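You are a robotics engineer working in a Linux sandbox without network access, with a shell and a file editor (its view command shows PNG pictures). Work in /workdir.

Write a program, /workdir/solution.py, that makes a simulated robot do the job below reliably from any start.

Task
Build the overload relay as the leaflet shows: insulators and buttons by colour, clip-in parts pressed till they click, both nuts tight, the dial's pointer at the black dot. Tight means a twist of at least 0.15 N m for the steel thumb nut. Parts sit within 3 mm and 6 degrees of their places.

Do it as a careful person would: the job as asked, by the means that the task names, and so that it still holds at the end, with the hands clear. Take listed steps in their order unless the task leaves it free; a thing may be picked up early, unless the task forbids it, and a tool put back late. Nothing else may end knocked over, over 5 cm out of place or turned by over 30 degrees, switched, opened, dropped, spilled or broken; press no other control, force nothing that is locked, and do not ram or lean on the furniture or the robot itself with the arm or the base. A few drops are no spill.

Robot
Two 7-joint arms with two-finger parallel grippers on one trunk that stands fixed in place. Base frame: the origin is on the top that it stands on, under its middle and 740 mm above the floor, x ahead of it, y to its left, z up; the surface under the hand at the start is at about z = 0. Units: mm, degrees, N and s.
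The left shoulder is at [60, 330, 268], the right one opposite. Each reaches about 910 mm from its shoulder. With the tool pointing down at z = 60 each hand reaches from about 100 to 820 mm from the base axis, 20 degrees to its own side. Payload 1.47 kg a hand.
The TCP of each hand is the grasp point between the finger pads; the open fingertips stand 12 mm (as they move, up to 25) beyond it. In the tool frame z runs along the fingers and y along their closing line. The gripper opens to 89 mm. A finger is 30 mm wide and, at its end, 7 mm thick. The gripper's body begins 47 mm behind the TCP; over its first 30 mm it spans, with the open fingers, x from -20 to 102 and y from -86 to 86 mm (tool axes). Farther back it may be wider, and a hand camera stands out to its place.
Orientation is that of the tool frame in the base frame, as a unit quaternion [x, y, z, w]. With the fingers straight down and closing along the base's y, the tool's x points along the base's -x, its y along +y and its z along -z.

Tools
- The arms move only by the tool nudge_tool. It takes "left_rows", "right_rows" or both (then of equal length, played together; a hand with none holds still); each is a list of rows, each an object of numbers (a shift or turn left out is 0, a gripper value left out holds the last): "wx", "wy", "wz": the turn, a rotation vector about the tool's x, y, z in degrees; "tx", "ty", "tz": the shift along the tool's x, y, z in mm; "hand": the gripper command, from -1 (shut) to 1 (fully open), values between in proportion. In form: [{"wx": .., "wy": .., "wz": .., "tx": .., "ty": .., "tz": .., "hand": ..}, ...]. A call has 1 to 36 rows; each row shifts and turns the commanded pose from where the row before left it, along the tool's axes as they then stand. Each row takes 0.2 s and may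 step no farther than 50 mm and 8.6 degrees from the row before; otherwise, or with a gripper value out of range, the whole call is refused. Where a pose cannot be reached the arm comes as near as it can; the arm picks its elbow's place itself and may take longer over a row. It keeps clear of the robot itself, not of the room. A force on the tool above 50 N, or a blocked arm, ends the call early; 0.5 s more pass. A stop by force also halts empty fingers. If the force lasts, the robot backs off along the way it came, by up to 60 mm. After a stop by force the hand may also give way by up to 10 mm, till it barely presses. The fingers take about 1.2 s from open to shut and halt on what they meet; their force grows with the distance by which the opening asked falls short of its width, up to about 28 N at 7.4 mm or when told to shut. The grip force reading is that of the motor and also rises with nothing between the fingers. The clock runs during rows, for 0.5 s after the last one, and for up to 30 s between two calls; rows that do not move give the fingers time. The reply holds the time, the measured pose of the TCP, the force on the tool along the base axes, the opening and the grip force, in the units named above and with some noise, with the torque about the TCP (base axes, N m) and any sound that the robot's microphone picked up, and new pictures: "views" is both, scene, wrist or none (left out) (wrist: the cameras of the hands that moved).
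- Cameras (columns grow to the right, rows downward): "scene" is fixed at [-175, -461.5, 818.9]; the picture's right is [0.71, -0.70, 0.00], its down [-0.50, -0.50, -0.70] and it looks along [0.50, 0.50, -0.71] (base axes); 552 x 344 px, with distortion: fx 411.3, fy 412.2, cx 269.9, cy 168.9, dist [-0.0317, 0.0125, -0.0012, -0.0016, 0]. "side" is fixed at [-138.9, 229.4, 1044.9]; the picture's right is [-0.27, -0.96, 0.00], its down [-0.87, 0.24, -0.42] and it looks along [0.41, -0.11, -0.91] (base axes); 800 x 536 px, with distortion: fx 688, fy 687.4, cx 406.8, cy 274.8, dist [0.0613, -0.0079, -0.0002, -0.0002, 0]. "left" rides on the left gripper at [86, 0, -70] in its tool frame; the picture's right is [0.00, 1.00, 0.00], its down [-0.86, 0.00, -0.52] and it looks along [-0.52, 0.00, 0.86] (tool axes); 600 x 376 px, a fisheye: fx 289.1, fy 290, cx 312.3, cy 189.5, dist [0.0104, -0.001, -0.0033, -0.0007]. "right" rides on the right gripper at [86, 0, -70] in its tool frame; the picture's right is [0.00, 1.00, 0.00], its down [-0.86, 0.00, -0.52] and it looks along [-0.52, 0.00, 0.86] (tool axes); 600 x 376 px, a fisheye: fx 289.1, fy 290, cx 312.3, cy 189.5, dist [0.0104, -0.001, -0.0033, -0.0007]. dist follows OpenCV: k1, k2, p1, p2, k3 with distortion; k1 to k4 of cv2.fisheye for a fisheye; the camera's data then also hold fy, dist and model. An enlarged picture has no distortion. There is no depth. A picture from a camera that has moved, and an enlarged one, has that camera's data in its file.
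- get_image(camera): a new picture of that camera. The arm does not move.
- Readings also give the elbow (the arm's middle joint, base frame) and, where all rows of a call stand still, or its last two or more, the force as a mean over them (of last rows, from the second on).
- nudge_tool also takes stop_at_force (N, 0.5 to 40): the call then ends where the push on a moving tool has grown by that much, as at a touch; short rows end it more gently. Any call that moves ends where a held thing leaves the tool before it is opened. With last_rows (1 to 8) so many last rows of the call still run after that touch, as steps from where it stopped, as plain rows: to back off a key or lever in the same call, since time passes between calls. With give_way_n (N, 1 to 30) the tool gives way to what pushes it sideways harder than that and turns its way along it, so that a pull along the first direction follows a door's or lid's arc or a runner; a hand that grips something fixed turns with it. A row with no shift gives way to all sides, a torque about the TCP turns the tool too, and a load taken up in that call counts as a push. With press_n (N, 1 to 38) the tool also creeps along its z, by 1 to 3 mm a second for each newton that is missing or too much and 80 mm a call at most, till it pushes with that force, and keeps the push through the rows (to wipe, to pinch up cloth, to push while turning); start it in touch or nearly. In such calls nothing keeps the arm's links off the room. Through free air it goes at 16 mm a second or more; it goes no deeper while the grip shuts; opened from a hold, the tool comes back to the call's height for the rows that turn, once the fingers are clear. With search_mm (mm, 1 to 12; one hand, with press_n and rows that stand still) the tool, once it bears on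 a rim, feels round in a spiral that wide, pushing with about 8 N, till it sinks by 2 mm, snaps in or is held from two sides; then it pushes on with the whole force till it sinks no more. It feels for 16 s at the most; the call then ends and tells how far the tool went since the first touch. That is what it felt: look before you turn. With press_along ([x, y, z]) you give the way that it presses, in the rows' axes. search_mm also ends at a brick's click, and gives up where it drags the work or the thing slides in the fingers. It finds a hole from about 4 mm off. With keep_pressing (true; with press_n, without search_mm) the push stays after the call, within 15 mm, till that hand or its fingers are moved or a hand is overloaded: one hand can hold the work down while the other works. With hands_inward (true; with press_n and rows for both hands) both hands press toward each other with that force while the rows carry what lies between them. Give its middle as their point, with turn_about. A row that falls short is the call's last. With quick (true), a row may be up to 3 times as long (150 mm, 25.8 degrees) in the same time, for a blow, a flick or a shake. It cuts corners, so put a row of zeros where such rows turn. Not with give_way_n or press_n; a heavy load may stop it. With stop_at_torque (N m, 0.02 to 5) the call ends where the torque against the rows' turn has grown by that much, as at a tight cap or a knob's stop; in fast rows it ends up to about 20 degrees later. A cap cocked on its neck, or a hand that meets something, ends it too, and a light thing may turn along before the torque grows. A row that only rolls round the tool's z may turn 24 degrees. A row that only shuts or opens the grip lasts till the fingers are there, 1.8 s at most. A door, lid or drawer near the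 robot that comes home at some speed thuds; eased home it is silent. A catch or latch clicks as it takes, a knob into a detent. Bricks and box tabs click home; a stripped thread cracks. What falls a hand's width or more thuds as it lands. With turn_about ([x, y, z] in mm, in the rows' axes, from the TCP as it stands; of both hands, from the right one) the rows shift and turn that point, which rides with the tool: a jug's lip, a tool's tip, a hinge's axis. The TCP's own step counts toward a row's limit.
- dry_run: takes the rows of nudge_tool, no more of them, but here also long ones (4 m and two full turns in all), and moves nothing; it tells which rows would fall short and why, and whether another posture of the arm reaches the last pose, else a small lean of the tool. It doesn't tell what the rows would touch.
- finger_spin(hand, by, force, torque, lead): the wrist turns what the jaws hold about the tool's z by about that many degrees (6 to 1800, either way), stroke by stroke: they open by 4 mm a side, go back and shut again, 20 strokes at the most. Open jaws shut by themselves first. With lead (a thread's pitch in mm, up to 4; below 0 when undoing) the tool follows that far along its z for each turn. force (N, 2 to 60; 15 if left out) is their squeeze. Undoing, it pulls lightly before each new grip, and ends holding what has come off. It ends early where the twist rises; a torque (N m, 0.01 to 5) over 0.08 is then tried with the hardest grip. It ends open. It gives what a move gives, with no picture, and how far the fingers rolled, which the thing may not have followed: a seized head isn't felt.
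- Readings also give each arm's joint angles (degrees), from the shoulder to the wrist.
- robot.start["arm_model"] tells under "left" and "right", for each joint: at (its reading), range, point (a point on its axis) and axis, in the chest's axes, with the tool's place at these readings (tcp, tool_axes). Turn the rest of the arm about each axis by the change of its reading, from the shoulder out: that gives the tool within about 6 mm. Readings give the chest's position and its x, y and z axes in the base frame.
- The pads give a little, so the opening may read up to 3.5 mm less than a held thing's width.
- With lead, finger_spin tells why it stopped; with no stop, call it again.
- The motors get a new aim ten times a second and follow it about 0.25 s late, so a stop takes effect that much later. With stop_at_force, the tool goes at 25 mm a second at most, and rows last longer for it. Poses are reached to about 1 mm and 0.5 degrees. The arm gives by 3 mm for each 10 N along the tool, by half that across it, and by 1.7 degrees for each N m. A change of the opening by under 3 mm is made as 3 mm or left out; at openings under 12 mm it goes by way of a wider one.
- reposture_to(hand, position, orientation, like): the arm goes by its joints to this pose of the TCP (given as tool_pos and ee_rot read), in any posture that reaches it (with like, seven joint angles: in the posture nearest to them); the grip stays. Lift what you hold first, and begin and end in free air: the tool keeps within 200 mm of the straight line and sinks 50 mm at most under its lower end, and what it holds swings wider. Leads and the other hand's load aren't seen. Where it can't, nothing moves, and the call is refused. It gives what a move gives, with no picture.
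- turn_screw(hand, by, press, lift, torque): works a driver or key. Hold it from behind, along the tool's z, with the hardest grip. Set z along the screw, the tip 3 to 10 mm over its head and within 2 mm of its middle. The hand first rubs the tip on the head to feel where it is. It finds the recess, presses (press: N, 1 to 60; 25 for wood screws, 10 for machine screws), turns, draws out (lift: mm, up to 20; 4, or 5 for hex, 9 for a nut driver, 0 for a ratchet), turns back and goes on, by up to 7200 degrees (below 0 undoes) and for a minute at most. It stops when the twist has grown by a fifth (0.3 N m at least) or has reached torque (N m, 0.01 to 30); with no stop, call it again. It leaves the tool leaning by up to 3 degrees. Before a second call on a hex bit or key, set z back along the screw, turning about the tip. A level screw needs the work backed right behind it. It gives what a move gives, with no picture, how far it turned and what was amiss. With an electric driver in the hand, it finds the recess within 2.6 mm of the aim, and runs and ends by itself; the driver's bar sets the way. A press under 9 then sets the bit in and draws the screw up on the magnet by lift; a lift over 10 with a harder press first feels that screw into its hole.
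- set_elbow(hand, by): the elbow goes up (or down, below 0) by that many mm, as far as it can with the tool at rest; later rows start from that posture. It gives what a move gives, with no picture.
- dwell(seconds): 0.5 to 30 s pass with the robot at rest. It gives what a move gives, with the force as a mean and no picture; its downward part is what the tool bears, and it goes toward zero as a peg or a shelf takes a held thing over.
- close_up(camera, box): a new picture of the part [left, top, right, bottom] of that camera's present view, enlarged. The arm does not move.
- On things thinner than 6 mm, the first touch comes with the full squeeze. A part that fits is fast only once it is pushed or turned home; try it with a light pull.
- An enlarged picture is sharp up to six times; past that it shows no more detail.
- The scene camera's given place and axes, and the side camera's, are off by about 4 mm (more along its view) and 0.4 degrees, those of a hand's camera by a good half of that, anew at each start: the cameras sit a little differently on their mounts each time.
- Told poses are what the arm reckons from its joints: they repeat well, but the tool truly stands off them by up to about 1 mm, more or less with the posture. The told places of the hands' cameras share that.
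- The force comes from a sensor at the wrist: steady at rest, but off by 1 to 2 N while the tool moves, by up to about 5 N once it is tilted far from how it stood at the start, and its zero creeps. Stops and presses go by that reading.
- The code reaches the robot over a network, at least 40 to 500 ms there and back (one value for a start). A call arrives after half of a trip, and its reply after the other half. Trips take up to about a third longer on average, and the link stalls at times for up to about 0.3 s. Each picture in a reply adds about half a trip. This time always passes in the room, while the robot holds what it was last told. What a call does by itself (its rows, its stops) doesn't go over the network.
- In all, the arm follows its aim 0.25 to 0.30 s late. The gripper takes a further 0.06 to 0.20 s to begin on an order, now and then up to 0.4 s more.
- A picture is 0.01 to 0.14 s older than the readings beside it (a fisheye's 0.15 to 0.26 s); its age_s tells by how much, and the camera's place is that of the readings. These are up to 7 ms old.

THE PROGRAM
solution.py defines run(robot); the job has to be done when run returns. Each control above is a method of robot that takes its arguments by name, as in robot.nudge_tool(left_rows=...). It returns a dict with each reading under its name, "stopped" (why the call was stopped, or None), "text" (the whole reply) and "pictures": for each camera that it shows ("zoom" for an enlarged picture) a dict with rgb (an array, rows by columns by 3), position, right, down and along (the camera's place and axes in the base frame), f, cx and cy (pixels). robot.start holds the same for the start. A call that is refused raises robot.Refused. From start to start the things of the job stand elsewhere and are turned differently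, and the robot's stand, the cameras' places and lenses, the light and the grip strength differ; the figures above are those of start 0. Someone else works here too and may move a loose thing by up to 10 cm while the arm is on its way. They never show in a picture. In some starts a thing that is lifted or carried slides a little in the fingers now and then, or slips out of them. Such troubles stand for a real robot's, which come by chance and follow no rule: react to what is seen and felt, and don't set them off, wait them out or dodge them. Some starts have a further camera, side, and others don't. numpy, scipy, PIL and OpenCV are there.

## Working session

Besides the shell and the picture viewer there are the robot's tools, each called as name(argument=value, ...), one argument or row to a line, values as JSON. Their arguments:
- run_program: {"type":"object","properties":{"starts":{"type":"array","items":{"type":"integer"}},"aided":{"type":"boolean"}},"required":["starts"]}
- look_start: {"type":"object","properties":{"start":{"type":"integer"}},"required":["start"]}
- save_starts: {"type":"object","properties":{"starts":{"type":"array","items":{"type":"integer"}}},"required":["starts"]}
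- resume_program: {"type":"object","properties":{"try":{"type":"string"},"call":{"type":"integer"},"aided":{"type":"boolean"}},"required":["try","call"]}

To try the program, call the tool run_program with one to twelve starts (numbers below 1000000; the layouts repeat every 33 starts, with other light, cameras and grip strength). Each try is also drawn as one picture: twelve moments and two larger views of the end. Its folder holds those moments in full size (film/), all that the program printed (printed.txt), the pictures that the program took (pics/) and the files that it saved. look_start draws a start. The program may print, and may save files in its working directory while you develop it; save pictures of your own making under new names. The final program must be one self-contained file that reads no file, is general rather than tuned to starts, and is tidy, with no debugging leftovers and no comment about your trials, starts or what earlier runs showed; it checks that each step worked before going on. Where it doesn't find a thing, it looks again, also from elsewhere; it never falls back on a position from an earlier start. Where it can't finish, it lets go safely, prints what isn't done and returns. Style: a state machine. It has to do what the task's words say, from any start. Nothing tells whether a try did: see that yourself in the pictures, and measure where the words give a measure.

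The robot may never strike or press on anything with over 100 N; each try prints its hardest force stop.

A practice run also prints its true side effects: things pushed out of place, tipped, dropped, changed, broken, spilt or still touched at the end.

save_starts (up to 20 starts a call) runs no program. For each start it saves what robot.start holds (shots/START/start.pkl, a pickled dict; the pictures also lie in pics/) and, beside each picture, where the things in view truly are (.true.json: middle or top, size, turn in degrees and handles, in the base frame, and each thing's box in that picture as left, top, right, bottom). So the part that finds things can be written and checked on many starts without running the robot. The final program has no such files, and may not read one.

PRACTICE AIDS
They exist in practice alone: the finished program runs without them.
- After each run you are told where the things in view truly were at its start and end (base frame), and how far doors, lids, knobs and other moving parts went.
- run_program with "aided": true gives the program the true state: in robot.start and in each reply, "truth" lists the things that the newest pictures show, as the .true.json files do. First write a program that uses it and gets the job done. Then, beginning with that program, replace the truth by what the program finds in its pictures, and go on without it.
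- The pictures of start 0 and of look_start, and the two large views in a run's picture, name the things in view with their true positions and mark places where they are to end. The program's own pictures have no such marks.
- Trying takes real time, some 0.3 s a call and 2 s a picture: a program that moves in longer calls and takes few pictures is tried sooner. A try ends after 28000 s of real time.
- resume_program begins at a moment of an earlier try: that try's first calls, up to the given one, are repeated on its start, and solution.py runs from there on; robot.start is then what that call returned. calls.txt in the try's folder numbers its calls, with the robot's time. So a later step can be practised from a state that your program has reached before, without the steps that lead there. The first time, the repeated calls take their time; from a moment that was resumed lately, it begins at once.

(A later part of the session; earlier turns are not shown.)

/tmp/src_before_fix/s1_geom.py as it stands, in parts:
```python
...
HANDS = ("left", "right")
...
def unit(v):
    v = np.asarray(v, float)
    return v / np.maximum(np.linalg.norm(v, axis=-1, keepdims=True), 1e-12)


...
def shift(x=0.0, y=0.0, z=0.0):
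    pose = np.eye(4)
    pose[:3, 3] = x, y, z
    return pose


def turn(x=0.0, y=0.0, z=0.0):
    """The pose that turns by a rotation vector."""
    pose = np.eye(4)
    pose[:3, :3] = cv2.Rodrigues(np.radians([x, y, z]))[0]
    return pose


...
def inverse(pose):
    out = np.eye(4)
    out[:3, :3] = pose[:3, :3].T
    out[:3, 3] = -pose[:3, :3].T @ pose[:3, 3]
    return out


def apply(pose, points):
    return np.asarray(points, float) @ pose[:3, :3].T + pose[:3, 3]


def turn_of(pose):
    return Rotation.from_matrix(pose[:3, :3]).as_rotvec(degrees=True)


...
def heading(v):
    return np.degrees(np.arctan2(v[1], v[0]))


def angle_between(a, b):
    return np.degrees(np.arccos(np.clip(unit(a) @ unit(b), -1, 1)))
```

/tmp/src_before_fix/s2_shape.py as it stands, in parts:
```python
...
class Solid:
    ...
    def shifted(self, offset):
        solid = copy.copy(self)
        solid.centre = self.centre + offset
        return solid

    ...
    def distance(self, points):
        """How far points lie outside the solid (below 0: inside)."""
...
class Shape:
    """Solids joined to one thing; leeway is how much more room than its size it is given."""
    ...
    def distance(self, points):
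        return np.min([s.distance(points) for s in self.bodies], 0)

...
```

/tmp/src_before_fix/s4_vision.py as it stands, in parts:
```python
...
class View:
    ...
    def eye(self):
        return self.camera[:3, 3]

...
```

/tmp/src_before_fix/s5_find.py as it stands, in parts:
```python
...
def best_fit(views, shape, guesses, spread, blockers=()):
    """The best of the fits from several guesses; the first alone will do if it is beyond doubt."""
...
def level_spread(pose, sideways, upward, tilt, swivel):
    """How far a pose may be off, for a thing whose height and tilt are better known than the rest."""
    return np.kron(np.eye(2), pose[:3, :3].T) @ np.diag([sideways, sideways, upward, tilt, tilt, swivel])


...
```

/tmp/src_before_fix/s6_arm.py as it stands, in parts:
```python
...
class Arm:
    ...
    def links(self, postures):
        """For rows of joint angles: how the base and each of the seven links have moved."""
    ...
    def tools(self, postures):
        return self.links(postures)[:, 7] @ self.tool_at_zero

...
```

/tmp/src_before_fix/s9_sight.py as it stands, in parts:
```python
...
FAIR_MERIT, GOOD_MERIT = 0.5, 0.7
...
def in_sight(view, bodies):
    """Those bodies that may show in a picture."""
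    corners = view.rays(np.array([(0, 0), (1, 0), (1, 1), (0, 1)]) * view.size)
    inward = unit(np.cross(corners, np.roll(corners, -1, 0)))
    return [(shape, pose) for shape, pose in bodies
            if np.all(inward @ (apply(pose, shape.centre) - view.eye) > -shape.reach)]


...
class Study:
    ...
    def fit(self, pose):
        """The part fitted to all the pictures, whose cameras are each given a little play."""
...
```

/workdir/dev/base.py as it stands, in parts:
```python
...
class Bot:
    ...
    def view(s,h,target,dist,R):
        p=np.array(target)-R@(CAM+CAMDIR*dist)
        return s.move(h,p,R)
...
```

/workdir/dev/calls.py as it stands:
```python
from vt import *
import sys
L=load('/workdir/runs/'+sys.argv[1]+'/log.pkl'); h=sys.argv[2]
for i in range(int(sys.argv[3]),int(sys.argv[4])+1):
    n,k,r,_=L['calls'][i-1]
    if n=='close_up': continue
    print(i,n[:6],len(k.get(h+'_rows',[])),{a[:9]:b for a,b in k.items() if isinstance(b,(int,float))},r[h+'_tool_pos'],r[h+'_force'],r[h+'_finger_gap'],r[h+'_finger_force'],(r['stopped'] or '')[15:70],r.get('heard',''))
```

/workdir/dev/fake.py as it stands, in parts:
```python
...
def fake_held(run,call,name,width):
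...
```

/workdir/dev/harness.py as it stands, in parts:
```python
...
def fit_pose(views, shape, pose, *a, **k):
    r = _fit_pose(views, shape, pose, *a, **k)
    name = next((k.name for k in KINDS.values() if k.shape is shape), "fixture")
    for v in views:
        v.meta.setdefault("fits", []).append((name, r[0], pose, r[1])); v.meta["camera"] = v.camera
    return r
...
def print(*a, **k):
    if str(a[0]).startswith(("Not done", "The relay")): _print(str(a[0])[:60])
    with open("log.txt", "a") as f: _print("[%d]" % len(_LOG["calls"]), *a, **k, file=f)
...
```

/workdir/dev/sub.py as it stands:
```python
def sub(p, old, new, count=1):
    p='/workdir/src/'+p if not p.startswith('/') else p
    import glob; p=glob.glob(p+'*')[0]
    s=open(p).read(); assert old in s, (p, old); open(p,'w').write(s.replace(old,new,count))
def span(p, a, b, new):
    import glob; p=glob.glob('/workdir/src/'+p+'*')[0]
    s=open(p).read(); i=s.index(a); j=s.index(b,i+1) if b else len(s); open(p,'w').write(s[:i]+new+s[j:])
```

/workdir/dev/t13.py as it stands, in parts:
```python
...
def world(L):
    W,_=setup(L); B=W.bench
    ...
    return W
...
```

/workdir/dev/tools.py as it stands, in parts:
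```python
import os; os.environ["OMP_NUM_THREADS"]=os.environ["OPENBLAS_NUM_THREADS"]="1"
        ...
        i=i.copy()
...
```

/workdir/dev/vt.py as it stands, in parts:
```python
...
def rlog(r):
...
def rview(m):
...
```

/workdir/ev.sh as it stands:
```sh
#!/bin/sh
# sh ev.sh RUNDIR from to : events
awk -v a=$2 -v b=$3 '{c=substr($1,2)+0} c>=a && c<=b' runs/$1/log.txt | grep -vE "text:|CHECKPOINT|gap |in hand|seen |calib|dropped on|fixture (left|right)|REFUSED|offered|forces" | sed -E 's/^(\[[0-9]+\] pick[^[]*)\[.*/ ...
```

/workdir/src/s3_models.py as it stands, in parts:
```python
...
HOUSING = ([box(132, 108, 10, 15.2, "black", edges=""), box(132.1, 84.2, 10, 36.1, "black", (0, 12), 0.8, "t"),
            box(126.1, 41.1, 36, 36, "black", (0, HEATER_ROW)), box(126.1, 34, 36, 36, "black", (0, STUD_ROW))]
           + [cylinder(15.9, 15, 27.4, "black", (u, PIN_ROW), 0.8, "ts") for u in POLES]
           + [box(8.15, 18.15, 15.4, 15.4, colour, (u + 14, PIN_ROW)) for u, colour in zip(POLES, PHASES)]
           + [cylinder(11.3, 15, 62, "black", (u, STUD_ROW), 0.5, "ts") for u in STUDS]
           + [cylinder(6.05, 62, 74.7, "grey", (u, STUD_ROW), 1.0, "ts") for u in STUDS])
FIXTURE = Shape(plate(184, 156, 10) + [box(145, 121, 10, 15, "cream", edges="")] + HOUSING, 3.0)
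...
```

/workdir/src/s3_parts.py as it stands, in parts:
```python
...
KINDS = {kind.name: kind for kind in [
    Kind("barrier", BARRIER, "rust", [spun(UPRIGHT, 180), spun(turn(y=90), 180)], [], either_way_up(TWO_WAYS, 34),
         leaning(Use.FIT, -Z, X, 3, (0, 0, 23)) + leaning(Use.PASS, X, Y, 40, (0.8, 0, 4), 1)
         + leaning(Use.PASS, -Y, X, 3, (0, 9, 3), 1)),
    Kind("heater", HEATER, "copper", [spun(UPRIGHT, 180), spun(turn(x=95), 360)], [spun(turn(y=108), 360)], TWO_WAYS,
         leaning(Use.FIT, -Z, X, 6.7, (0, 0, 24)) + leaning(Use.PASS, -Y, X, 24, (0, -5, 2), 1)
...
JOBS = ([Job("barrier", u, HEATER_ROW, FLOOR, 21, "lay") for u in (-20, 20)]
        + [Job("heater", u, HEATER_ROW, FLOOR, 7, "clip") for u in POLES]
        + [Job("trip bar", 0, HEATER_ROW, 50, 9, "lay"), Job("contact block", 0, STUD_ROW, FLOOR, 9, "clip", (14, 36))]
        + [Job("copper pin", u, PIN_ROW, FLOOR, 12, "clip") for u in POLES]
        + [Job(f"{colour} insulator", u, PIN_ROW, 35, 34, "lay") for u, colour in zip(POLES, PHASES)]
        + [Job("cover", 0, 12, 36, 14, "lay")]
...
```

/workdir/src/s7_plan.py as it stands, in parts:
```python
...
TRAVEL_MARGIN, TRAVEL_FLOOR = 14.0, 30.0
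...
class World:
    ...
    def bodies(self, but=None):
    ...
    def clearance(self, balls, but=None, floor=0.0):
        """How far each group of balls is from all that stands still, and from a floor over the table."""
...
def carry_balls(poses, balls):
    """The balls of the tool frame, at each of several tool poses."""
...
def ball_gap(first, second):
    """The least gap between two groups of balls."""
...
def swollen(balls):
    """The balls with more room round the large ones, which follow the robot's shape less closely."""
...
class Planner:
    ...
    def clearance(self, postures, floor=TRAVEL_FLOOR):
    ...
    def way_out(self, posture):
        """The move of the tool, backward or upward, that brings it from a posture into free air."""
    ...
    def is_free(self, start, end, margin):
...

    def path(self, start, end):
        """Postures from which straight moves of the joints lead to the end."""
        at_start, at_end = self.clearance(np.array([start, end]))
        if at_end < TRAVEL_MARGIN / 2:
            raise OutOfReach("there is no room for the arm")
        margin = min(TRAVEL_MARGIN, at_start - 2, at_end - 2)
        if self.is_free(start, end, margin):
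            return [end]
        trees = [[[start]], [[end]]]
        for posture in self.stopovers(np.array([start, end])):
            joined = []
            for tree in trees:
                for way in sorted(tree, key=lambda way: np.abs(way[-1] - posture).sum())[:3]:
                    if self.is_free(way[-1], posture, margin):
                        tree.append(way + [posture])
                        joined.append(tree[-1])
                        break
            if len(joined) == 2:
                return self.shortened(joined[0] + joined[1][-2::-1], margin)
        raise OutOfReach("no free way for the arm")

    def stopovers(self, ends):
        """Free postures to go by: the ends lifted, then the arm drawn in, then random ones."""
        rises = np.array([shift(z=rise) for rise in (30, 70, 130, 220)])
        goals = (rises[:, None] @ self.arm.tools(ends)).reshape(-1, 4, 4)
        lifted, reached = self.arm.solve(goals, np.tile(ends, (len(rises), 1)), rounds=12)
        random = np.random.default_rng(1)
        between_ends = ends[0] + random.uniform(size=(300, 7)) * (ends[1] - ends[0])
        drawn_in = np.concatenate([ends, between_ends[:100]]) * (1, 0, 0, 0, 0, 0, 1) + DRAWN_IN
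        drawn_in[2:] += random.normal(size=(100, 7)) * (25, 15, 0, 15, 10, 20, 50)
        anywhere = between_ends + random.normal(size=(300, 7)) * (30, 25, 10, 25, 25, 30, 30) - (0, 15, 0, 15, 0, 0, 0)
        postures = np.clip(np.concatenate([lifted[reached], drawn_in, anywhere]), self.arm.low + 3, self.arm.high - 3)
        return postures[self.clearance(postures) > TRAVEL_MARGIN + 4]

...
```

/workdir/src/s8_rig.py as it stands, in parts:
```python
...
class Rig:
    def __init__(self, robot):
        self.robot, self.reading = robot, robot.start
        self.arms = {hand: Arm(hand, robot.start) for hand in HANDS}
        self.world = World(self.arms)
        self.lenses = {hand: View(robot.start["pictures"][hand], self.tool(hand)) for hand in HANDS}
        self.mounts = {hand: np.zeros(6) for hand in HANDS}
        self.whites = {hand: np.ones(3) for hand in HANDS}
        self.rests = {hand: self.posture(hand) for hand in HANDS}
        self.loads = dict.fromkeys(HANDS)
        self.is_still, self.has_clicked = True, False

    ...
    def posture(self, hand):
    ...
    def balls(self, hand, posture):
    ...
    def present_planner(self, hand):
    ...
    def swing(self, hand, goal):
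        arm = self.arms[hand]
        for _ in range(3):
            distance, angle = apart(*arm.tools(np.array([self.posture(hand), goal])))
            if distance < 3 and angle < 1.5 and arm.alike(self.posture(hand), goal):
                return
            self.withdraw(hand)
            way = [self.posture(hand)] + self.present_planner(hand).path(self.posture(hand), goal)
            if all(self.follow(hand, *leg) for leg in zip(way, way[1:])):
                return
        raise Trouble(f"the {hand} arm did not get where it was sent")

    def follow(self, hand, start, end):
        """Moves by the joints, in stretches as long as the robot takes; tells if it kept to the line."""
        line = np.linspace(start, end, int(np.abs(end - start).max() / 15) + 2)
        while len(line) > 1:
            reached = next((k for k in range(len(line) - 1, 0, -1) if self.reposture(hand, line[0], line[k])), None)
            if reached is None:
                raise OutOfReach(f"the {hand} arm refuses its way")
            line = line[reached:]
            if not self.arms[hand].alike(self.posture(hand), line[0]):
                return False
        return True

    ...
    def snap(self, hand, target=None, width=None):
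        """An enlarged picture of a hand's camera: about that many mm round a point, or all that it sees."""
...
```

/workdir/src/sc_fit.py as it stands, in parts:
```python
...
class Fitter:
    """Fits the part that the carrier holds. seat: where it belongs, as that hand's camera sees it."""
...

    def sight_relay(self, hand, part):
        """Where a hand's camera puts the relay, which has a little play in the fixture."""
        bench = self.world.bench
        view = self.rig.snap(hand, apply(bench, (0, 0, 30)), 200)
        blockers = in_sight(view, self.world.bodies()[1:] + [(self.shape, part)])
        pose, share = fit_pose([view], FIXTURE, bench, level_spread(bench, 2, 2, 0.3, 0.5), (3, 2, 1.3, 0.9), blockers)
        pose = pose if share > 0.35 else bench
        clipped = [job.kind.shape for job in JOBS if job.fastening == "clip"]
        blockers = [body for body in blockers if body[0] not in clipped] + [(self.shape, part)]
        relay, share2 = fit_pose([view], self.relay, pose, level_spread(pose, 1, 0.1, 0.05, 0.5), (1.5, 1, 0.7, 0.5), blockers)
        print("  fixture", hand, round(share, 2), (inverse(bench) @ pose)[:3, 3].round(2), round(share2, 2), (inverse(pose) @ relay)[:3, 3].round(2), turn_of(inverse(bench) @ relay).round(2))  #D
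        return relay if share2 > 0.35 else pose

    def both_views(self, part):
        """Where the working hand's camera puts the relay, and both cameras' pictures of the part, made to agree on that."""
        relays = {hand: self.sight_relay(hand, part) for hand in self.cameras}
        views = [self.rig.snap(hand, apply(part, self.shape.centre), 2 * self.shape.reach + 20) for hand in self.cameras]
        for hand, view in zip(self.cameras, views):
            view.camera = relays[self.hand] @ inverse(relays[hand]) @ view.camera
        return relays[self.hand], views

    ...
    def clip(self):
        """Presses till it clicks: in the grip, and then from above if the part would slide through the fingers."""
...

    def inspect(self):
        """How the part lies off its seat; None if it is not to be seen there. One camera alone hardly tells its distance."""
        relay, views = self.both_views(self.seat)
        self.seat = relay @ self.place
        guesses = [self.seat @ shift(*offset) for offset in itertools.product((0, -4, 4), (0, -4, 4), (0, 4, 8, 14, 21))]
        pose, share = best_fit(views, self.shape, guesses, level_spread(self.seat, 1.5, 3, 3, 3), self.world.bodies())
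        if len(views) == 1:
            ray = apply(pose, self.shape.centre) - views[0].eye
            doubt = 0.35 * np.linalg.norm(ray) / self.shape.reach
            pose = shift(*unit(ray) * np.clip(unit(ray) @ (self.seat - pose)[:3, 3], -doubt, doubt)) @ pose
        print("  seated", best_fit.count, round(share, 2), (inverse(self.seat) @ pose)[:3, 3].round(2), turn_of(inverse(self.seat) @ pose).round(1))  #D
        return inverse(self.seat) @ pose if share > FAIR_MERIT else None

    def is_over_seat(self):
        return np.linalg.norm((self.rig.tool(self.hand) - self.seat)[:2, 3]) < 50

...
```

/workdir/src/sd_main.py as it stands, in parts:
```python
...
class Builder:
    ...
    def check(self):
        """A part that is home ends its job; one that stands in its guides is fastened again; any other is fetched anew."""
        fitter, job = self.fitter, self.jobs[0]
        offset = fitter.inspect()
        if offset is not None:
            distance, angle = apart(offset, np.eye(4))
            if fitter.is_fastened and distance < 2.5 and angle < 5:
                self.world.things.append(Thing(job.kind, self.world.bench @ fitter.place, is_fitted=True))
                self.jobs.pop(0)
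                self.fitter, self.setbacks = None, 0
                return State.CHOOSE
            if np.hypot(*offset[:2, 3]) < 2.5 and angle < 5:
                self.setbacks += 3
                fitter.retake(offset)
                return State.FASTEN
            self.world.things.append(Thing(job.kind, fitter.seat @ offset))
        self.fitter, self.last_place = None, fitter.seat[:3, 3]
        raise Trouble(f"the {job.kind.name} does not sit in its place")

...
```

View /tmp/a.png

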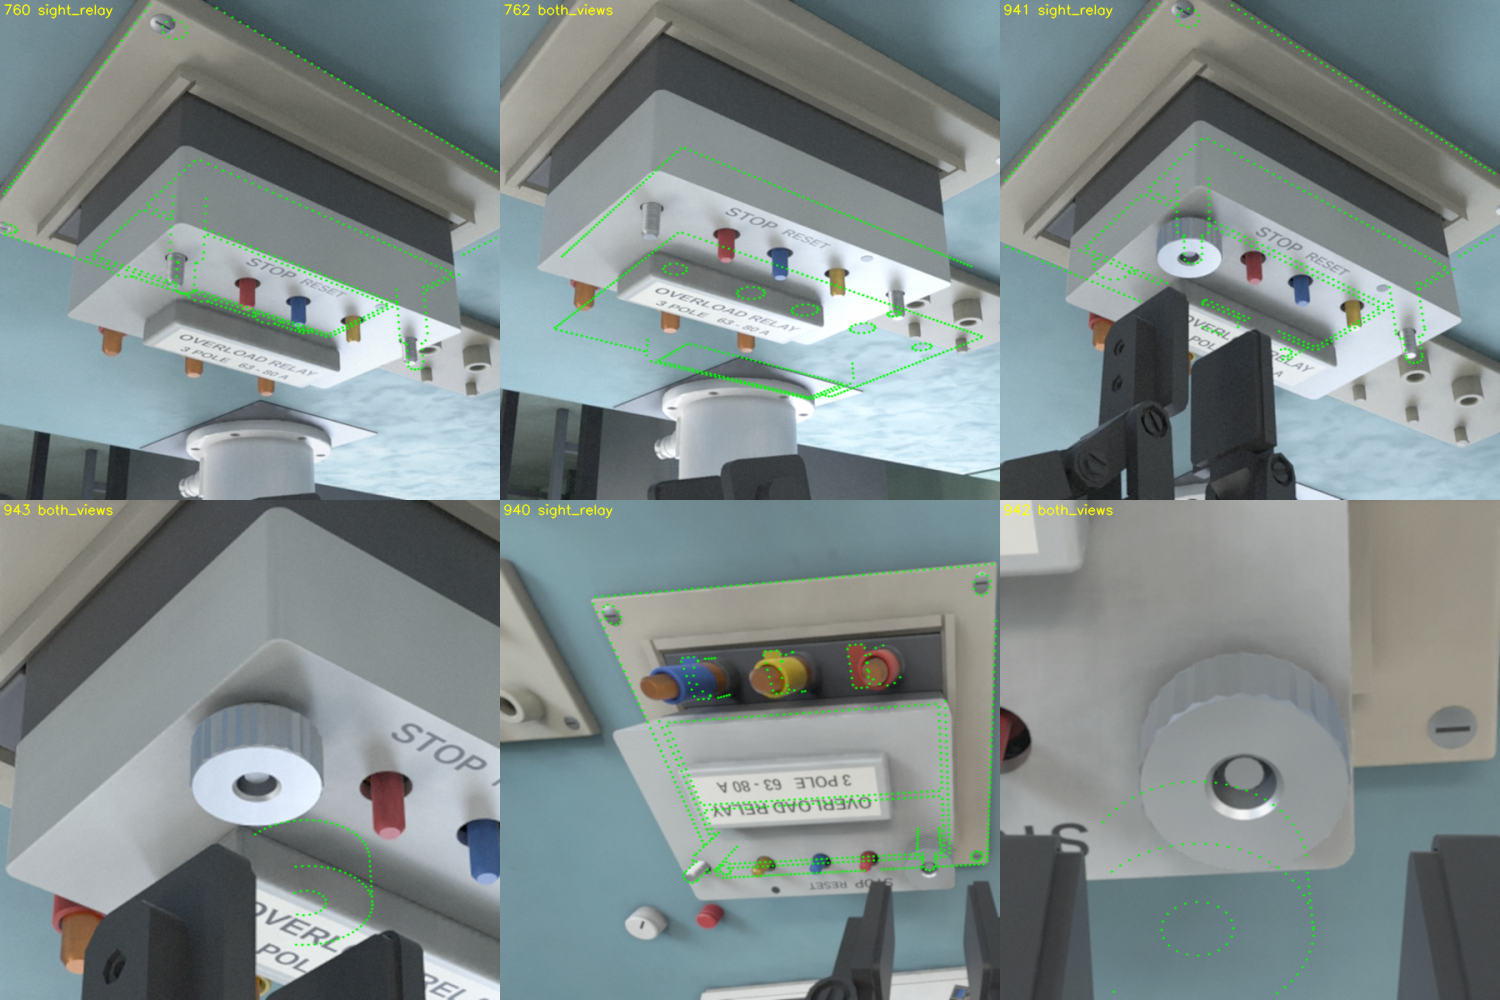

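```bash
cd /workdir && cat dev/harness.py | sed -n 1,200p | grep -n "views\|def " | head -40; grep -n "def rview" -A14 dev/vt.py; python - <<'EOF'
import re,glob,numpy as np
rows=[]
for f in sorted(glob.glob('runs/041_*/log.txt')+glob.glob('runs/032_*/log.txt')):
    j=0
    for l in open(f):
        if 'CHECKPOINT' in l: j=int(l.split()[-1])
        m=re.match(r'\[(\d+)\]\s+fixture (left|right) (\S+) \[(.*?)\] (\S+) \[(.*?)\] \[(.*?)\]',l)
        if m: rows.append((f.split('/')[1],int(m[1]),j,float(m[3]),np.array(m[4].split(),float),float(m[5]),np.array(m[6].split(),float)))
J=np.array([r[2] for r in rows]); s1=np.array([r[3] for r in rows]); s2=np.array([r[5] for r in rows]); d=np.array([np.linalg.norm(r[4]) for r in rows])
for j in range(19):
    k=J==j; print(j,k.sum(),np.percentile(s1[k],[0,5,50]).round(2),np.percentile(s2[k],[0,5,50]).round(2),np.percentile(d[k],[50,95,100]).round(1),(d[k]>2.3).sum())
EOF
```

```text
6:_LOG = {"calls": [], "views": []}
8:    def __init__(self, robot):
10:    def __getattr__(self, name):
11:        def method(**k):
24:def _logged_snap(self, hand, *a, **k):
26:    _LOG["views"].append(dict(call=len(_LOG["calls"]), pic=_LOG["pic"], hand=hand, tool=v.tool, gap=self.gap(hand), mount=self.mounts[hand].copy(),
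29:    v.meta = _LOG["views"][-1]; v.meta["hands"] = [(self.gap(h), self.tool(h)) for h in HANDS]
34:def fit_pose(views, shape, pose, *a, **k):
35:    r = _fit_pose(views, shape, pose, *a, **k)
37:    for v in views:
40:def checkpoint(rig, tag):
45:def restore(rig, scout):
54:def print(*a, **k):
57:def say(*a):
60:def run(robot):
74:        print("real %.0f s, cpu %.0f s, calls %d, pictures %d" % (_time.time() - t, _time.process_time() - c, len(_LOG["calls"]), len(_LOG["views"])))
44:def rview(m):
45-    p=dict(m['pic']); p['rgb']=cv2.imread(m['file'])[...,::-1].copy()
46-    v=View(p,m['tool'],m['mount']); v.camera=m.get('camera',v.camera); v.hands=in_sight(v,[(hand_shape(g),t) for g,t in m.get('hands',[(m['gap'],m['tool'])])]); v.arm_balls=m['balls']; v.white=m.get('white'); return v
47-def fitdims(vs,shape,pose,reaches=(5,3,2,1.2),sp=None,reach=1.5,out='/tmp/a.png',cols=4,size=480):
48-    pose,a=fit_pose(vs,shape,pose,level_spread(pose,5,3,.3,5) if sp is None else sp,reaches); print('agree',a)
49-    ps=[]
50-    for v in vs:
51-        S=np.zeros((6,2)); S[:3]=pose[:3,:3].T@v.camera[:3,:2]*0.5
52-        ps.append(fit_pose([v],shape,pose,S,(1,.7))[0])
53-    dims(shape,[Match(v,shape,p,(),reach) for v,p in zip(vs,ps)],ps)
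54-    if out: sheet([draw(v,[(shape,p)]) for v,p in zip(vs,ps)],out,cols,size)
55-    return pose
0 96 [0.73 0.77 0.86] [0.75 0.77 0.85] [0.6 1.8 3.3] 2
1 96 [0.74 0.74 0.85] [0.73 0.76 0.85] [0.6 1.9 2.8] 4
2 96 [0.67 0.73 0.86] [0.71 0.77 0.85] [0.6 1.6 2.6] 2
3 96 [0.64 0.72 0.87] [0.67 0.71 0.8 ] [0.6 1.6 3. ] 2
4 96 [0.7  0.73 0.82] [0.68 0.71 0.77] [0.7 1.8 3.3] 3
5 96 [0.66 0.7  0.82] [0.68 0.74 0.8 ] [0.7 1.9 2.7] 3
6 96 [0.63 0.7  0.81] [0.6  0.65 0.76] [0.7 1.8 2.9] 4
7 96 [0.66 0.71 0.81] [0.55 0.63 0.74] [0.7 1.7 2.8] 2
8 96 [0.69 0.73 0.83] [0.61 0.66 0.76] [0.7 1.7 3.2] 2
9 92 [0.44 0.71 0.82] [0.54 0.61 0.76] [0.7 1.7 3.5] 2
10 99 [0.62 0.71 0.82] [0.58 0.66 0.75] [0.6 1.9 3.1] 2
11 96 [0.67 0.72 0.82] [0.6  0.63 0.73] [0.5 1.9 3.2] 2
12 96 [0.62 0.68 0.81] [0.57 0.64 0.72] [0.7 1.8 3.2] 2
13 124 [0.6  0.77 0.9 ] [0.21 0.6  0.76] [0.5 1.6 3.7] 5
14 88 [0.78 0.81 0.88] [0.23 0.59 0.8 ] [0.7 2.2 3. ] 3
15 76 [0.82 0.84 0.92] [0.5  0.69 0.83] [0.6 1.7 2.8] 2
16 86 [0.84 0.88 0.94] [0.25 0.74 0.83] [0.6 1.9 2.8] 2
17 74 [0.84 0.88 0.96] [0.43 0.57 0.78] [0.6 1.8 3.4] 2
18 68 [0.83 0.85 0.96] [0.2  0.67 0.82] [0.6 2.4 2.7] 4
```

```bash
cd /workdir && cat src/s4_vision.py | sed -n 45,126p
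```

```text
    def on_level(self, pixels, height):
        rays = self.rays(pixels)
        return self.eye + rays * ((height - self.eye[2]) / np.minimum(rays[..., 2:], -1e-3))

    def scale_at(self, point):
        """Pixels per mm."""
        return self.focal[0] / max((point - self.eye) @ self.camera[:3, 2], 20)

    def inside(self, pixels, border=2):
        return np.all((pixels >= border) & (pixels <= self.size - 1 - border), -1)

    def hidden(self, points, blockers):
        return behind_balls(self.eye, points, self.arm_balls) | behind_bodies(self.eye, points, [*blockers, *self.hands])

    def edges(self, shape, pose, most=2000):
        """The edge points that a shape shows (in its own frame), their numbers, pixels and normals."""
        eye = apply(inverse(pose), self.eye)
        points, numbers = (rows[::len(rows) // most + 1] for rows in shape.outline(eye))
        keep = ~shape.hides(eye, points + shape.is_mark[numbers, None] * shape.first[numbers])
        points, numbers = points[keep], numbers[keep]
        pixels, ahead = self.project(apply(pose, [points, points + 0.2 * shape.tangent[numbers]]))
        return points, numbers, pixels, unit(ahead - pixels)[:, ::-1] * (1, -1)

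    def visible_edges(self, shape, pose, blockers=()):
        points, _, pixels, _ = edges = self.edges(shape, pose)
        keep = self.inside(pixels, 4) & ~self.hidden(apply(pose, points), blockers)
        return [rows[keep] for rows in edges]

    def slopes(self, pixels, normals, span):
        """The contrast across edges, at whole pixels from -span to span along their normals."""
        offsets = np.arange(-span - 1, span + 2)
        grid = (pixels[:, None] + offsets[:, None] * normals[:, None]).astype(np.float32)
        sideways = (normals[:, None, ::-1] * (1, -1)).astype(np.float32)
        tone = sum(cv2.remap(self.tone, grid + k * sideways, None, cv2.INTER_LINEAR,
                             borderMode=cv2.BORDER_REPLICATE) for k in (-1.5, 0, 1.5)) / 3
        return np.linalg.norm(tone[:, 2:] - tone[:, :-2], axis=2) / 2

    def nearest_edges(self, pixels, normals, span):
        """For each point: how far along its normal the picture has an edge, and how surely."""
        slope = self.slopes(pixels, normals, span + 1)
        before, here, after = slope[:, :-2], slope[:, 1:-1], slope[:, 2:]
        offsets = np.arange(-span, span + 1)
        merit = np.where((here >= before) & (here > after), here / (here + 0.35), 0)
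        best = np.argmax(merit * np.exp(-0.6 * (offsets / span) ** 2), 1)
        rows = np.arange(len(best))
        a, b, c = before[rows, best], here[rows, best], after[rows, best]
        fine = np.clip(0.5 * (c - a) / np.maximum(2 * b - a - c, 1e-6), -0.5, 0.5)
        return offsets[best] + fine, np.clip((b - 0.08) / 0.2, 0, 1) * (merit[rows, best] > 0)


class Match:
    """Edge points of a shape, paired with the nearest edges of one picture."""

    def __init__(self, view, shape, pose, blockers, reach):
        self.view = view
        self.points, self.numbers, pixels, self.normals = view.visible_edges(shape, pose, blockers)
        self.scale = view.scale_at(apply(pose, shape.centre))
        self.span = int(np.clip(np.ceil(reach * self.scale), 2, 50))
        self.offsets = self.trust = np.zeros(0)
        if len(pixels):
            self.offsets, self.trust = view.nearest_edges(pixels, self.normals, self.span)
        self.found = pixels + self.offsets[:, None] * self.normals

    def misfit(self, pose, camera=None):
        return dots(self.view.project(apply(pose, self.points), camera) - self.found, self.normals)


def robust_solve(misfit, start, matches, slack=1.0):
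    """Gauss-Newton with Tukey weights, for unknowns that are expected within 1 of zero."""
    trust = np.concatenate([m.trust for m in matches])
    limit = np.concatenate([np.full(len(m.trust), slack * m.span) for m in matches])
    base = misfit(start)
    slope = np.stack([(misfit(start + 0.01 * e) - base) / 0.01 for e in np.eye(len(start))], 1)
    change = np.zeros(len(start))
    for tighten in (2.0, 1.2, 0.8, 0.6, 0.6):
        ratio = (base + slope @ change) / (limit * tighten)
        weight = trust * np.maximum(1 - ratio ** 2, 0) ** 2 / (0.5 * limit) ** 2
        normal = (slope.T * weight) @ slope + np.eye(len(start))
        change = -np.linalg.solve(normal, (slope.T * weight) @ base + start)
    return start + change
```

```bash
cd /workdir && sed -n 22,39p dev/harness.py && cat > dev/t34.py <<'EOF'
from vt import *
import re,glob,pickle
rows=[]
for f in sorted(glob.glob('/workdir/runs/041_*/log.txt')+glob.glob('/workdir/runs/032_*/log.txt')):
    j=0
    for l in open(f):
        if 'CHECKPOINT' in l: j=int(l.split()[-1])
        m=re.match(r'\[(\d+)\]\s+fixture (left|right) (\S+) \[(.*?)\] (\S+) \[(.*?)\] \[(.*?)\]',l)
        if m: rows.append((f.split('/')[3],int(m[1]),j,float(m[3]),np.array(m[4].split(),float),float(m[5]),np.array(m[6].split(),float)))
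cache={}
for run,call,j,s1,d1,s2,d2 in rows:
    if s2>=0.56: continue
    if run not in cache: cache={run:rlog('/workdir/runs/'+run)}
    L=cache[run]; m=[m for m in L['views'] if m['call']==call][0]; view=rview(m)
    S=pickle.loads(L['points'][max(p for p in L['points'] if p<=call)]); bench=S['bench']
    nxt=[x for x in L['views'] if x['call']>call and x['by']=='both_views'][0]
    part=max(nxt['fits'],key=lambda f:f[3])[1]; shape=JOBS[j].kind.shape
    relay=Shape(HOUSING + [solid.shifted(done.seat[:3, 3]) for done in JOBS[:j] if done.fastening == "clip" for solid in done.kind.shape.solids])
    blockers=in_sight(view,[(KINDS[n].shape,p) for n,p,_,f in S['things'] if f]+[(shape,part)])
    clipped = [job.kind.shape for job in JOBS if job.fastening == "clip"]
    b2=[b for b in blockers if b[0] not in clipped]+[(shape,part)]
    out=[]
    for k,(off,reach) in enumerate([((0,0),3)]+[(o,1.2) for o in itertools.product((0,-1.5,1.5),repeat=2)]):
        g=shift(*view.camera[:3,:2]@off)@bench
        pose,a=fit_pose([view],FIXTURE,g,level_spread(bench,2,2,.3,.5),(reach,min(reach,2),1.3,.9),blockers)
        r,b=fit_pose([view],relay,pose,level_spread(pose,1,.1,.05,.5),(1.5,1,.7,.5),b2)
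        out.append((a+b,k,round(a,2),round(b,2),(inverse(bench)@r)[:3,3].round(1)))
    best=max(out,key=lambda o:o[0])
    print(run[4:],call,j,'|',s1,s2,(d1+d2).round(1),'|',*out[1][2:],'|',*best[1:])
EOF
cd dev; python t34.py
```

```text
        return method
_snap = Rig.snap
def _logged_snap(self, hand, *a, **k):
    v = _snap(self, hand, *a, **k)
    _LOG["views"].append(dict(call=len(_LOG["calls"]), pic=_LOG["pic"], hand=hand, tool=v.tool, gap=self.gap(hand), mount=self.mounts[hand].copy(),
                              balls=v.arm_balls, white=v.white, by=_sys._getframe(1).f_code.co_name, bench=self.world.bench,
                              things=[(t.name, t.pose) for t in self.world.things]))
    v.meta = _LOG["views"][-1]; v.meta["hands"] = [(self.gap(h), self.tool(h)) for h in HANDS]
    _LOG["leaflet"] = [p for _, p in self.world.leaflet]; _LOG["bench"] = self.world.bench; _LOG["mounts"] = self.mounts
    return v
Rig.snap = _logged_snap
_fit_pose = fit_pose
def fit_pose(views, shape, pose, *a, **k):
    r = _fit_pose(views, shape, pose, *a, **k)
    name = next((k.name for k in KINDS.values() if k.shape is shape), "fixture")
    for v in views:
        v.meta.setdefault("fits", []).append((name, r[0], pose, r[1])); v.meta["camera"] = v.camera
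    return r
start105 516 7 | 0.7 0.55 [ 0.2 -1.1 -0.9] | 0.7 0.55 [ 0.3 -1.1 -0.9] | 0 0.7 0.55 [ 0.3 -1.1 -0.9]
start129 1147 16 | 0.91 0.25 [ 1.4  0.5 -0.5] | 0.96 0.85 [-0.2  0.3 -0. ] | 1 0.96 0.85 [-0.2  0.3 -0. ]
start150 868 14 | 0.88 0.54 [ 0.6 -0.1  0.2] | 0.88 0.56 [ 0.6 -0.1  0.2] | 9 0.89 0.62 [ 0.6 -0.2  0.2]
start101 760 13 | 0.73 0.21 [ 2.8 -0.3 -0.6] | 0.88 0.75 [-0.9 -0.4 -1. ] | 8 0.88 0.75 [-0.9 -0.4 -1. ]
start101 791 13 | 0.6 0.46 [ 1.1 -2.4 -2.7] | 0.6 0.47 [ 1.2 -2.4 -2.7] | 4 0.8 0.78 [-1.1 -0.3 -0.8]
start101 802 13 | 0.82 0.26 [ 1.7 -2.3 -2.5] | 0.82 0.27 [ 1.9 -2.2 -2.5] | 5 0.84 0.87 [-1.3  0.1 -0.6]
start101 941 14 | 0.78 0.23 [ 2.7 -1.7 -0.2] | 0.84 0.92 [-0.4 -1.3 -1.2] | 7 0.85 0.92 [-0.5 -1.3 -1.2]
start136 879 14 | 0.89 0.33 [ 1.9  0.4 -0.8] | 0.9 0.71 [ 0.   0.1 -0. ] | 8 0.9 0.79 [ 0.   0.1 -0. ]
start155 696 9 | 0.68 0.54 [ 0.7  0.2 -0.5] | 0.69 0.56 [ 0.7  0.3 -0.5] | 9 0.86 0.74 [-1.   1.3  0.9]
start155 1162 18 | 0.85 0.2 [ 1.7 -2.6 -1.6] | 0.85 0.22 [ 1.7 -2.5 -1.6] | 2 0.8 0.88 [-1.6  0.2  0.3]
start160 1190 17 | 0.98 0.43 [ 0.8 -0.1 -0.2] | 0.98 0.48 [ 0.8 -0.1 -0.2] | 9 0.98 0.53 [ 0.8 -0.3 -0.3]
start160 1191 17 | 0.95 0.52 [ 1.3 -0.5 -1.2] | 0.95 0.52 [ 1.3 -0.5 -1.2] | 4 0.95 0.56 [ 1.   0.1 -0.4]
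start160 1241 17 | 0.96 0.54 [ 0.5  0.1 -0. ] | 0.96 0.53 [ 0.5  0.1 -0. ] | 0 0.96 0.55 [ 0.5  0.1 -0. ]
start160 1242 17 | 0.96 0.46 [ 1.3 -0.3 -1.1] | 0.96 0.46 [ 1.3 -0.3 -1.1] | 4 0.97 0.55 [ 1.1  0.1 -0.4]
start162 1043 15 | 0.84 0.5 [-0.3 -0.1 -0.8] | 0.84 0.5 [-0.3 -0.1 -0.8] | 8 0.76 0.79 [1.  0.8 0. ]
start171 966 14 | 0.87 0.51 [-0.   0.1 -0.2] | 0.94 0.72 [-0.1 -0.4 -0.2] | 7 0.94 0.72 [-0.1 -0.4 -0.2]
```

```bash
cd /workdir && PYTHONPATH=dev python - <<'EOF'
from sub import *
span('sc','    def sight_relay(','    def both_views(','''    def sight_relay(self, hand, part):
        """Where a hand's camera puts the relay, which has a little play in the fixture."""
        bench = self.world.bench
        view = self.rig.snap(hand, apply(bench, (0, 0, 25)), 230)
        clipped = [job.kind.shape for job in JOBS if job.fastening == "clip"]
        blockers = in_sight(view, self.world.bodies()[1:] + [(self.shape, part)])
        unclipped = [body for body in blockers if body[0] not in clipped] + [(self.shape, part)]
        fits = []
        for aside in itertools.product((0, -1.5, 1.5), repeat=2):
            guess = shift(*view.camera[:3, :2] @ aside) @ bench
            plate, rough = fit_pose([view], FIXTURE, guess, level_spread(bench, 2, 2, 0.3, 0.5), (2, 1.3, 1.3, 0.9), blockers)
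            relay, fine = fit_pose([view], self.relay, plate, level_spread(bench, 1, 0.1, 0.05, 0.5), (1.5, 1, 0.7, 0.5), unclipped)
            fits.append((rough + fine, relay))
            if min(rough, fine) > 0.7:
                break
        share, relay = max(fits, key=lambda fit: fit[0])
        print("  fixture", hand, len(fits), round(share, 2), (inverse(bench) @ relay)[:3, 3].round(2), turn_of(inverse(bench) @ relay).round(2))  #D
        return relay if share > 0.8 else bench

''')
span('sc','    def inspect(self):','    def is_over_seat(','''    def sight_part(self):
        """How the part is seen to lie off its seat, if it is seen there. One camera alone hardly tells its distance."""
        relay, views = self.both_views(self.seat)
        self.seat = relay @ self.place
        guesses = [self.seat @ shift(*offset) for offset in itertools.product((0, -4, 4), (0, -4, 4), (0, 4, 8, 14, 21))]
        pose, share = best_fit(views, self.shape, guesses, level_spread(self.seat, 1.5, 3, 3, 3), self.world.bodies())
        if len(views) == 1:
            ray = apply(pose, self.shape.centre) - views[0].eye
            doubt = 0.35 * np.linalg.norm(ray) / self.shape.reach
            pose = shift(*unit(ray) * np.clip(unit(ray) @ (self.seat - pose)[:3, 3], -doubt, doubt)) @ pose
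        print("  seated", best_fit.count, round(share, 2), (inverse(self.seat) @ pose)[:3, 3].round(2), turn_of(inverse(self.seat) @ pose).round(1))  #D
        return inverse(self.seat) @ pose if share > FAIR_MERIT else None

    def inspect(self):
        """How the part lies off its seat; None if it is gone. A part that has clicked can at most be turned,
        and a tight nut can at most stand too high."""
        offset = self.sight_part()
        if self.job.fastening == "lay" or not self.is_fastened:
            return offset
        if offset is None:
            return np.eye(4)
        return turn(z=heading(offset[:, 0])) if self.job.fastening == "clip" else shift(z=max(offset[2, 3], 0))

''')
sub('sd','''            if np.hypot(*offset[:2, 3]) < 2.5 and angle < 5:''','''            if np.hypot(*offset[:2, 3]) < 2.5 and angle_between(offset[:3, 2], Z) < 5:''')
EOF
awk '{c=substr($1,2)+0} c>=1120 && c<=1151' runs/041_start136/log.txt | grep -v "text: None" | sed -E 's/ +/ /g' | cut -c1-150; cd dev; python calls.py 041_start136 left 1126 1152 | cut -c1-150;  python calls.py 041_start136 right 1126 1152 | cut -c1-150 | tail -3
```

```text
[1120] press 10 give [ 0. -0.3 1. ] [-0. 0.2 -0.4] [ 1. 2. 10.] -0.069 gap 14.4 
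[1121] press 17 give [-0.1 -0.3 0.8] [ 0. 0.5 -0.4] [-0. 2. 17.] -0.078 gap 14.4 
[1122] press 22 give [ 0.3 -0.2 -0.2] [ 0.1 0.7 -0.4] [-1. 2. 23.] -0.058 gap 14.4 snap
[1127] fixture left 0.96 [-0.54 0.17 0.04] 0.81 [-0.27 -0.19 -0.02] [-0.07 -0.01 0.02]
[1128] fixture right 0.94 [ 0.14 -0.43 0.23] 0.89 [-0.37 -0.48 0.03] [-0.21 0.02 -0.03]
[1130] seated 1 0.92 [ 0.27 -0.25 0.12] [-0.4 0. -0.2]
[1130] CHECKPOINT 17
[1130] pick blue button left FIT 14.8 4.0 28.8 [ 95. 53. 15. 58. 163. -58. 20.]
[1140] seen 0.95 [0.95 1. 1. ] [1.43 1.82]
[1143] seen 0.93 [0.93 0.98 1. ] [0.33 2.11]
[1145] gap 14.8 14.8
[1148] in hand 1 1 [0.88] [-1.51 -0.22 1.39] [-0.1 -0.4 0.1]
[1148] AIM: there is no free way for the left arm
[1149] AIM: there is no free way for the left arm
[1150] AIM: there is no free way for the left arm
[1151] SET_DOWN: there is no free way for the left arm
1126 dwell 0 {'seconds': 0.5} [267.9, 26.9, 126.1] [0.2, 0.2, -0.1] 24.8 0.0  
1131 repost 0 {} [267.9, 26.9, 126.1] [0.2, 0.2, -0.2] 24.8 0.1  
1132 repost 0 {} [267.9, 26.9, 126.1] [0.4, 0.2, -0.3] 24.8 0.1  
1133 repost 0 {} [267.9, 26.9, 126.1] [0.3, 0.2, -0.2] 24.8 0.0  
1134 repost 0 {} [330.6, -140.7, 337.0] [0.4, -0.4, 0.0] 24.8 0.1  
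1135 repost 0 {} [350.6, -33.0, 385.3] [0.2, -0.2, 0.2] 24.8 0.2  
1136 repost 0 {} [110.3, 91.1, 350.1] [0.4, 0.2, -0.4] 24.8 0.0  
1137 repost 0 {} [-47.4, -250.6, 98.5] [0.4, 0.0, 0.2] 24.8 0.0  
1138 nudge_ 1 {} [-47.1, -250.3, 98.4] [0.3, 0.0, 0.3] 28.8 0.0  
1139 dwell 0 {'seconds': 0.5} [-47.1, -250.4, 98.5] [0.3, 0.1, 0.3] 28.8 0.1  
1141 nudge_ 18 {'stop_at_f': 6.0} [-47.3, -248.5, 46.6] [0.3, 0.3, -0.2] 28.8 0.1  
1142 dwell 0 {'seconds': 0.5} [-47.0, -248.5, 46.6] [0.3, 0.3, -0.1] 28.8 0.2  
1144 nudge_ 6 {'stop_at_f': 6.0} [-47.4, -250.2, 29.4] [0.6, -0.1, 0.0] 28.8 0.0  
1145 nudge_ 1 {} [-47.4, -250.2, 29.3] [0.7, -0.1, 0.0] 14.8 28.2  
1146 nudge_ 6 {} [-46.8, -249.7, 98.2] [0.4, 0.0, -0.2] 14.8 28.0  
1147 dwell 0 {'seconds': 0.5} [-46.9, -249.6, 99.4] [0.7, 0.1, 0.1] 14.8 28.1  
1149 dwell 0 {'seconds': 1.5} [-46.9, -249.6, 99.4] [0.6, 0.0, 0.1] 14.8 28.2  
1150 dwell 0 {'seconds': 1.5} [-46.9, -249.6, 99.4] [0.6, 0.0, 0.2] 14.8 27.8  
1151 dwell 0 {'seconds': 1.5} [-46.9, -249.6, 99.4] [0.5, 0.0, 0.2] 14.8 28.0  
1152 dwell 0 {'seconds': 1.5} [-46.9, -249.6, 99.4] [0.6, 0.0, 0.2] 14.8 27.6  
1150 dwell 0 {'seconds': 1.5} [-131.0, -419.1, 356.4] [0.2, 0.6, -0.4] 88.8 0.1  
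1151 dwell 0 {'seconds': 1.5} [-131.0, -419.1, 356.4] [0.2, 0.6, -0.4] 88.8 0.0  
1152 dwell 0 {'seconds': 1.5} [-131.0, -419.1, 356.4] [0.2, 0.6, -0.4] 88.8 0.1  
```

```bash
cd /workdir/dev && cat > t35.py <<'EOF'
from fake import *
L,rig,car=fake_held('041_start136',1148,'blue button',14.8)
print(rig.rests, rig.posture('left'), rig.posture('right'))
rig.rests['right']=rig.posture('right')
F=Fitter(rig,car,JOBS[17]); print(rig.rests,F.hover.round())
def terms(pl,p,floor=TRAVEL_FLOOR):
    postures=p[None]; links = pl.arm.balls(postures); hand = carry_balls(pl.arm.tools(postures), pl.load); link = pl.arm.ball_link
    moving = np.concatenate([links[:, link >= 2], hand], 1)
    return np.ravel([pl.world.clearance(moving, pl.but, floor), ball_gap(swollen(moving), swollen(pl.other)), ball_gap(hand, pl.world.keep_out), ball_gap(hand, links[:, link <= 4]) - 8, ball_gap(hand, links[:, link == 5]) + 5,3 * (ball_gap(links[:, link >= 5], links[:, link <= 2]) - 28)]).round(1)
for h,goal in (('left',F.hover),('right',rig.rests['right']),('left',rig.rests['left'])):
    pl=rig.present_planner(h); print(h,terms(pl,rig.posture(h)),terms(pl,goal),pl.way_out(rig.posture(h))[:3,3])
    try: print(np.round(pl.path(rig.posture(h),goal)))
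    except Trouble as e: print(e)
EOF
python t35.py; grep -n "blue button" ../runs/041_start136/log.txt | head -3
```

```text
{'left': array([-65., -52.,   0., 136.,   0.,  96.,   0.]), 'right': array([-65., -52.,   0., 136.,   0.,  96.,   0.])} [ 89.   56.2  29.8  57.3 149.8 -61.8  23. ] [-150.1  -51.8   -2.5  135.7   -2.1   96.1    3.2]
{'left': array([-65., -52.,   0., 136.,   0.,  96.,   0.]), 'right': array([-65., -52.,   0., 136.,   0.,  96.,   0.])} [ 60.   1.   0. 131.  -5.  59. -18.]
left [ 36.   29.   23.5 146.8  75.3 616.9] [ 22.8  73.1 220.9 241.3  79.8 387.3] [0. 0. 0.]
no free way for the arm
right [ 50.   51.7 136.6 157.6  77.1 364.5] [ 50.  -61.4 135.4 152.   77.5 362.9] [0. 0. 0.]
there is no room for the arm
left [ 36.   29.   23.5 146.8  75.3 616.9] [ 50.  260.9 125.3 146.3  77.6 362.7] [0. 0. 0.]
no free way for the arm
29:[71] found blue button [ -47.1 -255.6    4.9] [-0. -0.  1.] 0.87
442:[1130] pick blue button left FIT 14.8 4.0 28.8 [ 95.  53.  15.  58. 163. -58.  20.]
481:[1164] Not done: blue button, dial
```

```bash
cd /workdir/dev && cat >> t35.py <<'EOF'
import time
pl=rig.present_planner('left'); s=rig.posture('left')
trail=[np.array(L['calls'][c-1][2]['left_joint angles']) for c in (1134,1135,1136,1137)]+[s]
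for a,b in zip(trail,trail[1:]):
    line=np.linspace(a,b,60); c=pl.clearance(line); print(b.round(),c.min().round(1),terms(pl,line[c.argmin()]))
so=pl.stopovers(np.array([s,F.hover])); t=time.time(); print(len(so),sum(pl.is_free(s,p,14) for p in so),time.time()-t)
rng=np.random.default_rng(0)
for sg in (8,15,25):
    near=s+rng.normal(size=(100,7))*sg; near=near[pl.clearance(near)>18]; ok=[p for p in near if pl.is_free(s,p,14)]
    print(sg,len(near),len(ok),[sum(pl.is_free(p,q,14) for q in so[:60]) for p in ok])
EOF
python t35.py | tail -8
```

```text
[ 76. -16.   0. 126. 115. -39. -47.] 50.0 [ 50.   64.9 226.4 241.6  82.6 360.6]
[ 88. -19.  -1. 116. 172. -80. -58.] 50.0 [ 50.   89.7 281.1 191.7  81.4 415.6]
[ 94.  54.  18.  58. 160. -59.  22.] 16.7 [ 29.6  29.7  16.7 149.1  76.3 609.2]
[ 89.  56.  30.  57. 150. -62.  23.] 21.8 [ 21.8  30.8  23.6 153.7  75.3 615.9]
160 0 0.6217837333679199
8 14 13 [0, 0, 0, 0, 0, 0, 0, 0, 0, 0, 0, 0, 0]
15 4 3 [0, 0, 0]
25 21 1 [0]
```

```bash
cd /workdir && PYTHONPATH=dev python - <<'EOF'
from sub import *
sub('s7','''    def path(self, start, end):
        """Postures from which straight moves of the joints lead to the end."""''','''    def path(self, start, end, trail):
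        """Postures from which straight moves of the joints lead to the end; trail: those by which the arm came."""''')
sub('s7','self.stopovers(np.array([start, end])):','self.stopovers(np.array([start, end]), trail):')
sub('s7','''    def stopovers(self, ends):
        """Free postures to go by: the ends lifted, then the arm drawn in, then random ones."""''','''    def stopovers(self, ends, trail):
        """Free postures to go by: the ends lifted, the way back, the arm drawn in, then random ones."""''')
sub('s7','np.concatenate([lifted[reached], drawn_in, anywhere])','np.concatenate([lifted[reached], trail[:-7:-1], drawn_in, anywhere])')
sub('s7','return postures[self.clearance(postures) > TRAVEL_MARGIN + 4]','return postures[self.clearance(postures) > TRAVEL_MARGIN + 1]')
sub('s8','''        self.loads = dict.fromkeys(HANDS)
''','''        self.trails = {hand: [self.posture(hand)] for hand in HANDS}
        self.loads = dict.fromkeys(HANDS)
''')
sub('s8','.path(self.posture(hand), goal)','.path(self.posture(hand), goal, self.trails[hand])')
sub('s8','''            line = line[reached:]
''','''            line = line[reached:]
            self.trails[hand].append(line[0])
''')
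EOF
cd dev; sed -i '/^for h,goal/,$d' t35.py; cat >> t35.py <<'EOF'
trail=[np.array(L['calls'][c-1][1]['like']) for c in (1134,1135,1136,1137)]
print(np.round(rig.present_planner('left').path(rig.posture('left'),F.hover,trail)))
EOF
python t35.py | tail -5; cd ..; sh ev.sh 041_start160 1128 1250; sh ev.sh 041_start168 625 760
```

```text
{'left': array([-65., -52.,   0., 136.,   0.,  96.,   0.]), 'right': array([-65., -52.,   0., 136.,   0.,  96.,   0.])} [ 60.   1.   0. 131.  -5.  59. -18.]
[[ 95.  53.  15.  58. 163. -58.  20.]
 [ 88. -19.  -2. 116. 172. -80. -58.]
 [ 78. -16.  -1. 126. 115. -39. -47.]
 [ 60.   1.   0. 131.  -5.  59. -18.]]
[1152] INSERT: the blue button does not go in
[1176] INSERT: the blue button does not go in
[1194] INSERT: the right hand met something on its way
[1204] set down [346. 104. -8.] -1.2233023282550768 [ 55. 28. 2. 117. -1. 35. -3.]
[1211] found blue button [347.4 105.5 -1.4] [-0. -0. 1.] 0.66
[1212] doubted blue button [346. 104. -1.] 0.5 True False
[1221] studied blue button [346.7 105.4 -1.3] [0. 0. 1.] 0.9 0.3 0.2
[1221] pick blue button right FIT 14.8 0.0 28.8 
[631] seated 1 0.92 [-0.09 0.04 0.03] [ 0.1 0.1 -0.3]
[631] pick red insulator left FIT 12.6 4.0 26.6 
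[662] INSERT: the red insulator does not go in
[681] INSERT: the red insulator does not go in
[702] INSERT: the red insulator does not go in
[716] set down [229. -3. -1.] -2.600077581239624 [ 59. 10. -1. 139. 15. 43. -149.]
[724] found red insulator [228.2 -2.7 10.6] [ 0. -0. 1.] 0.84
[725] doubted red insulator [229. -3. 11.] 0.5 False False
[734] studied red insulator [228.4 -2.9 9.2] [-0. 0. 1.] 0.93 0.1 -1.4
[734] pick red insulator left FIT 12.6 0.0 26.6 
```

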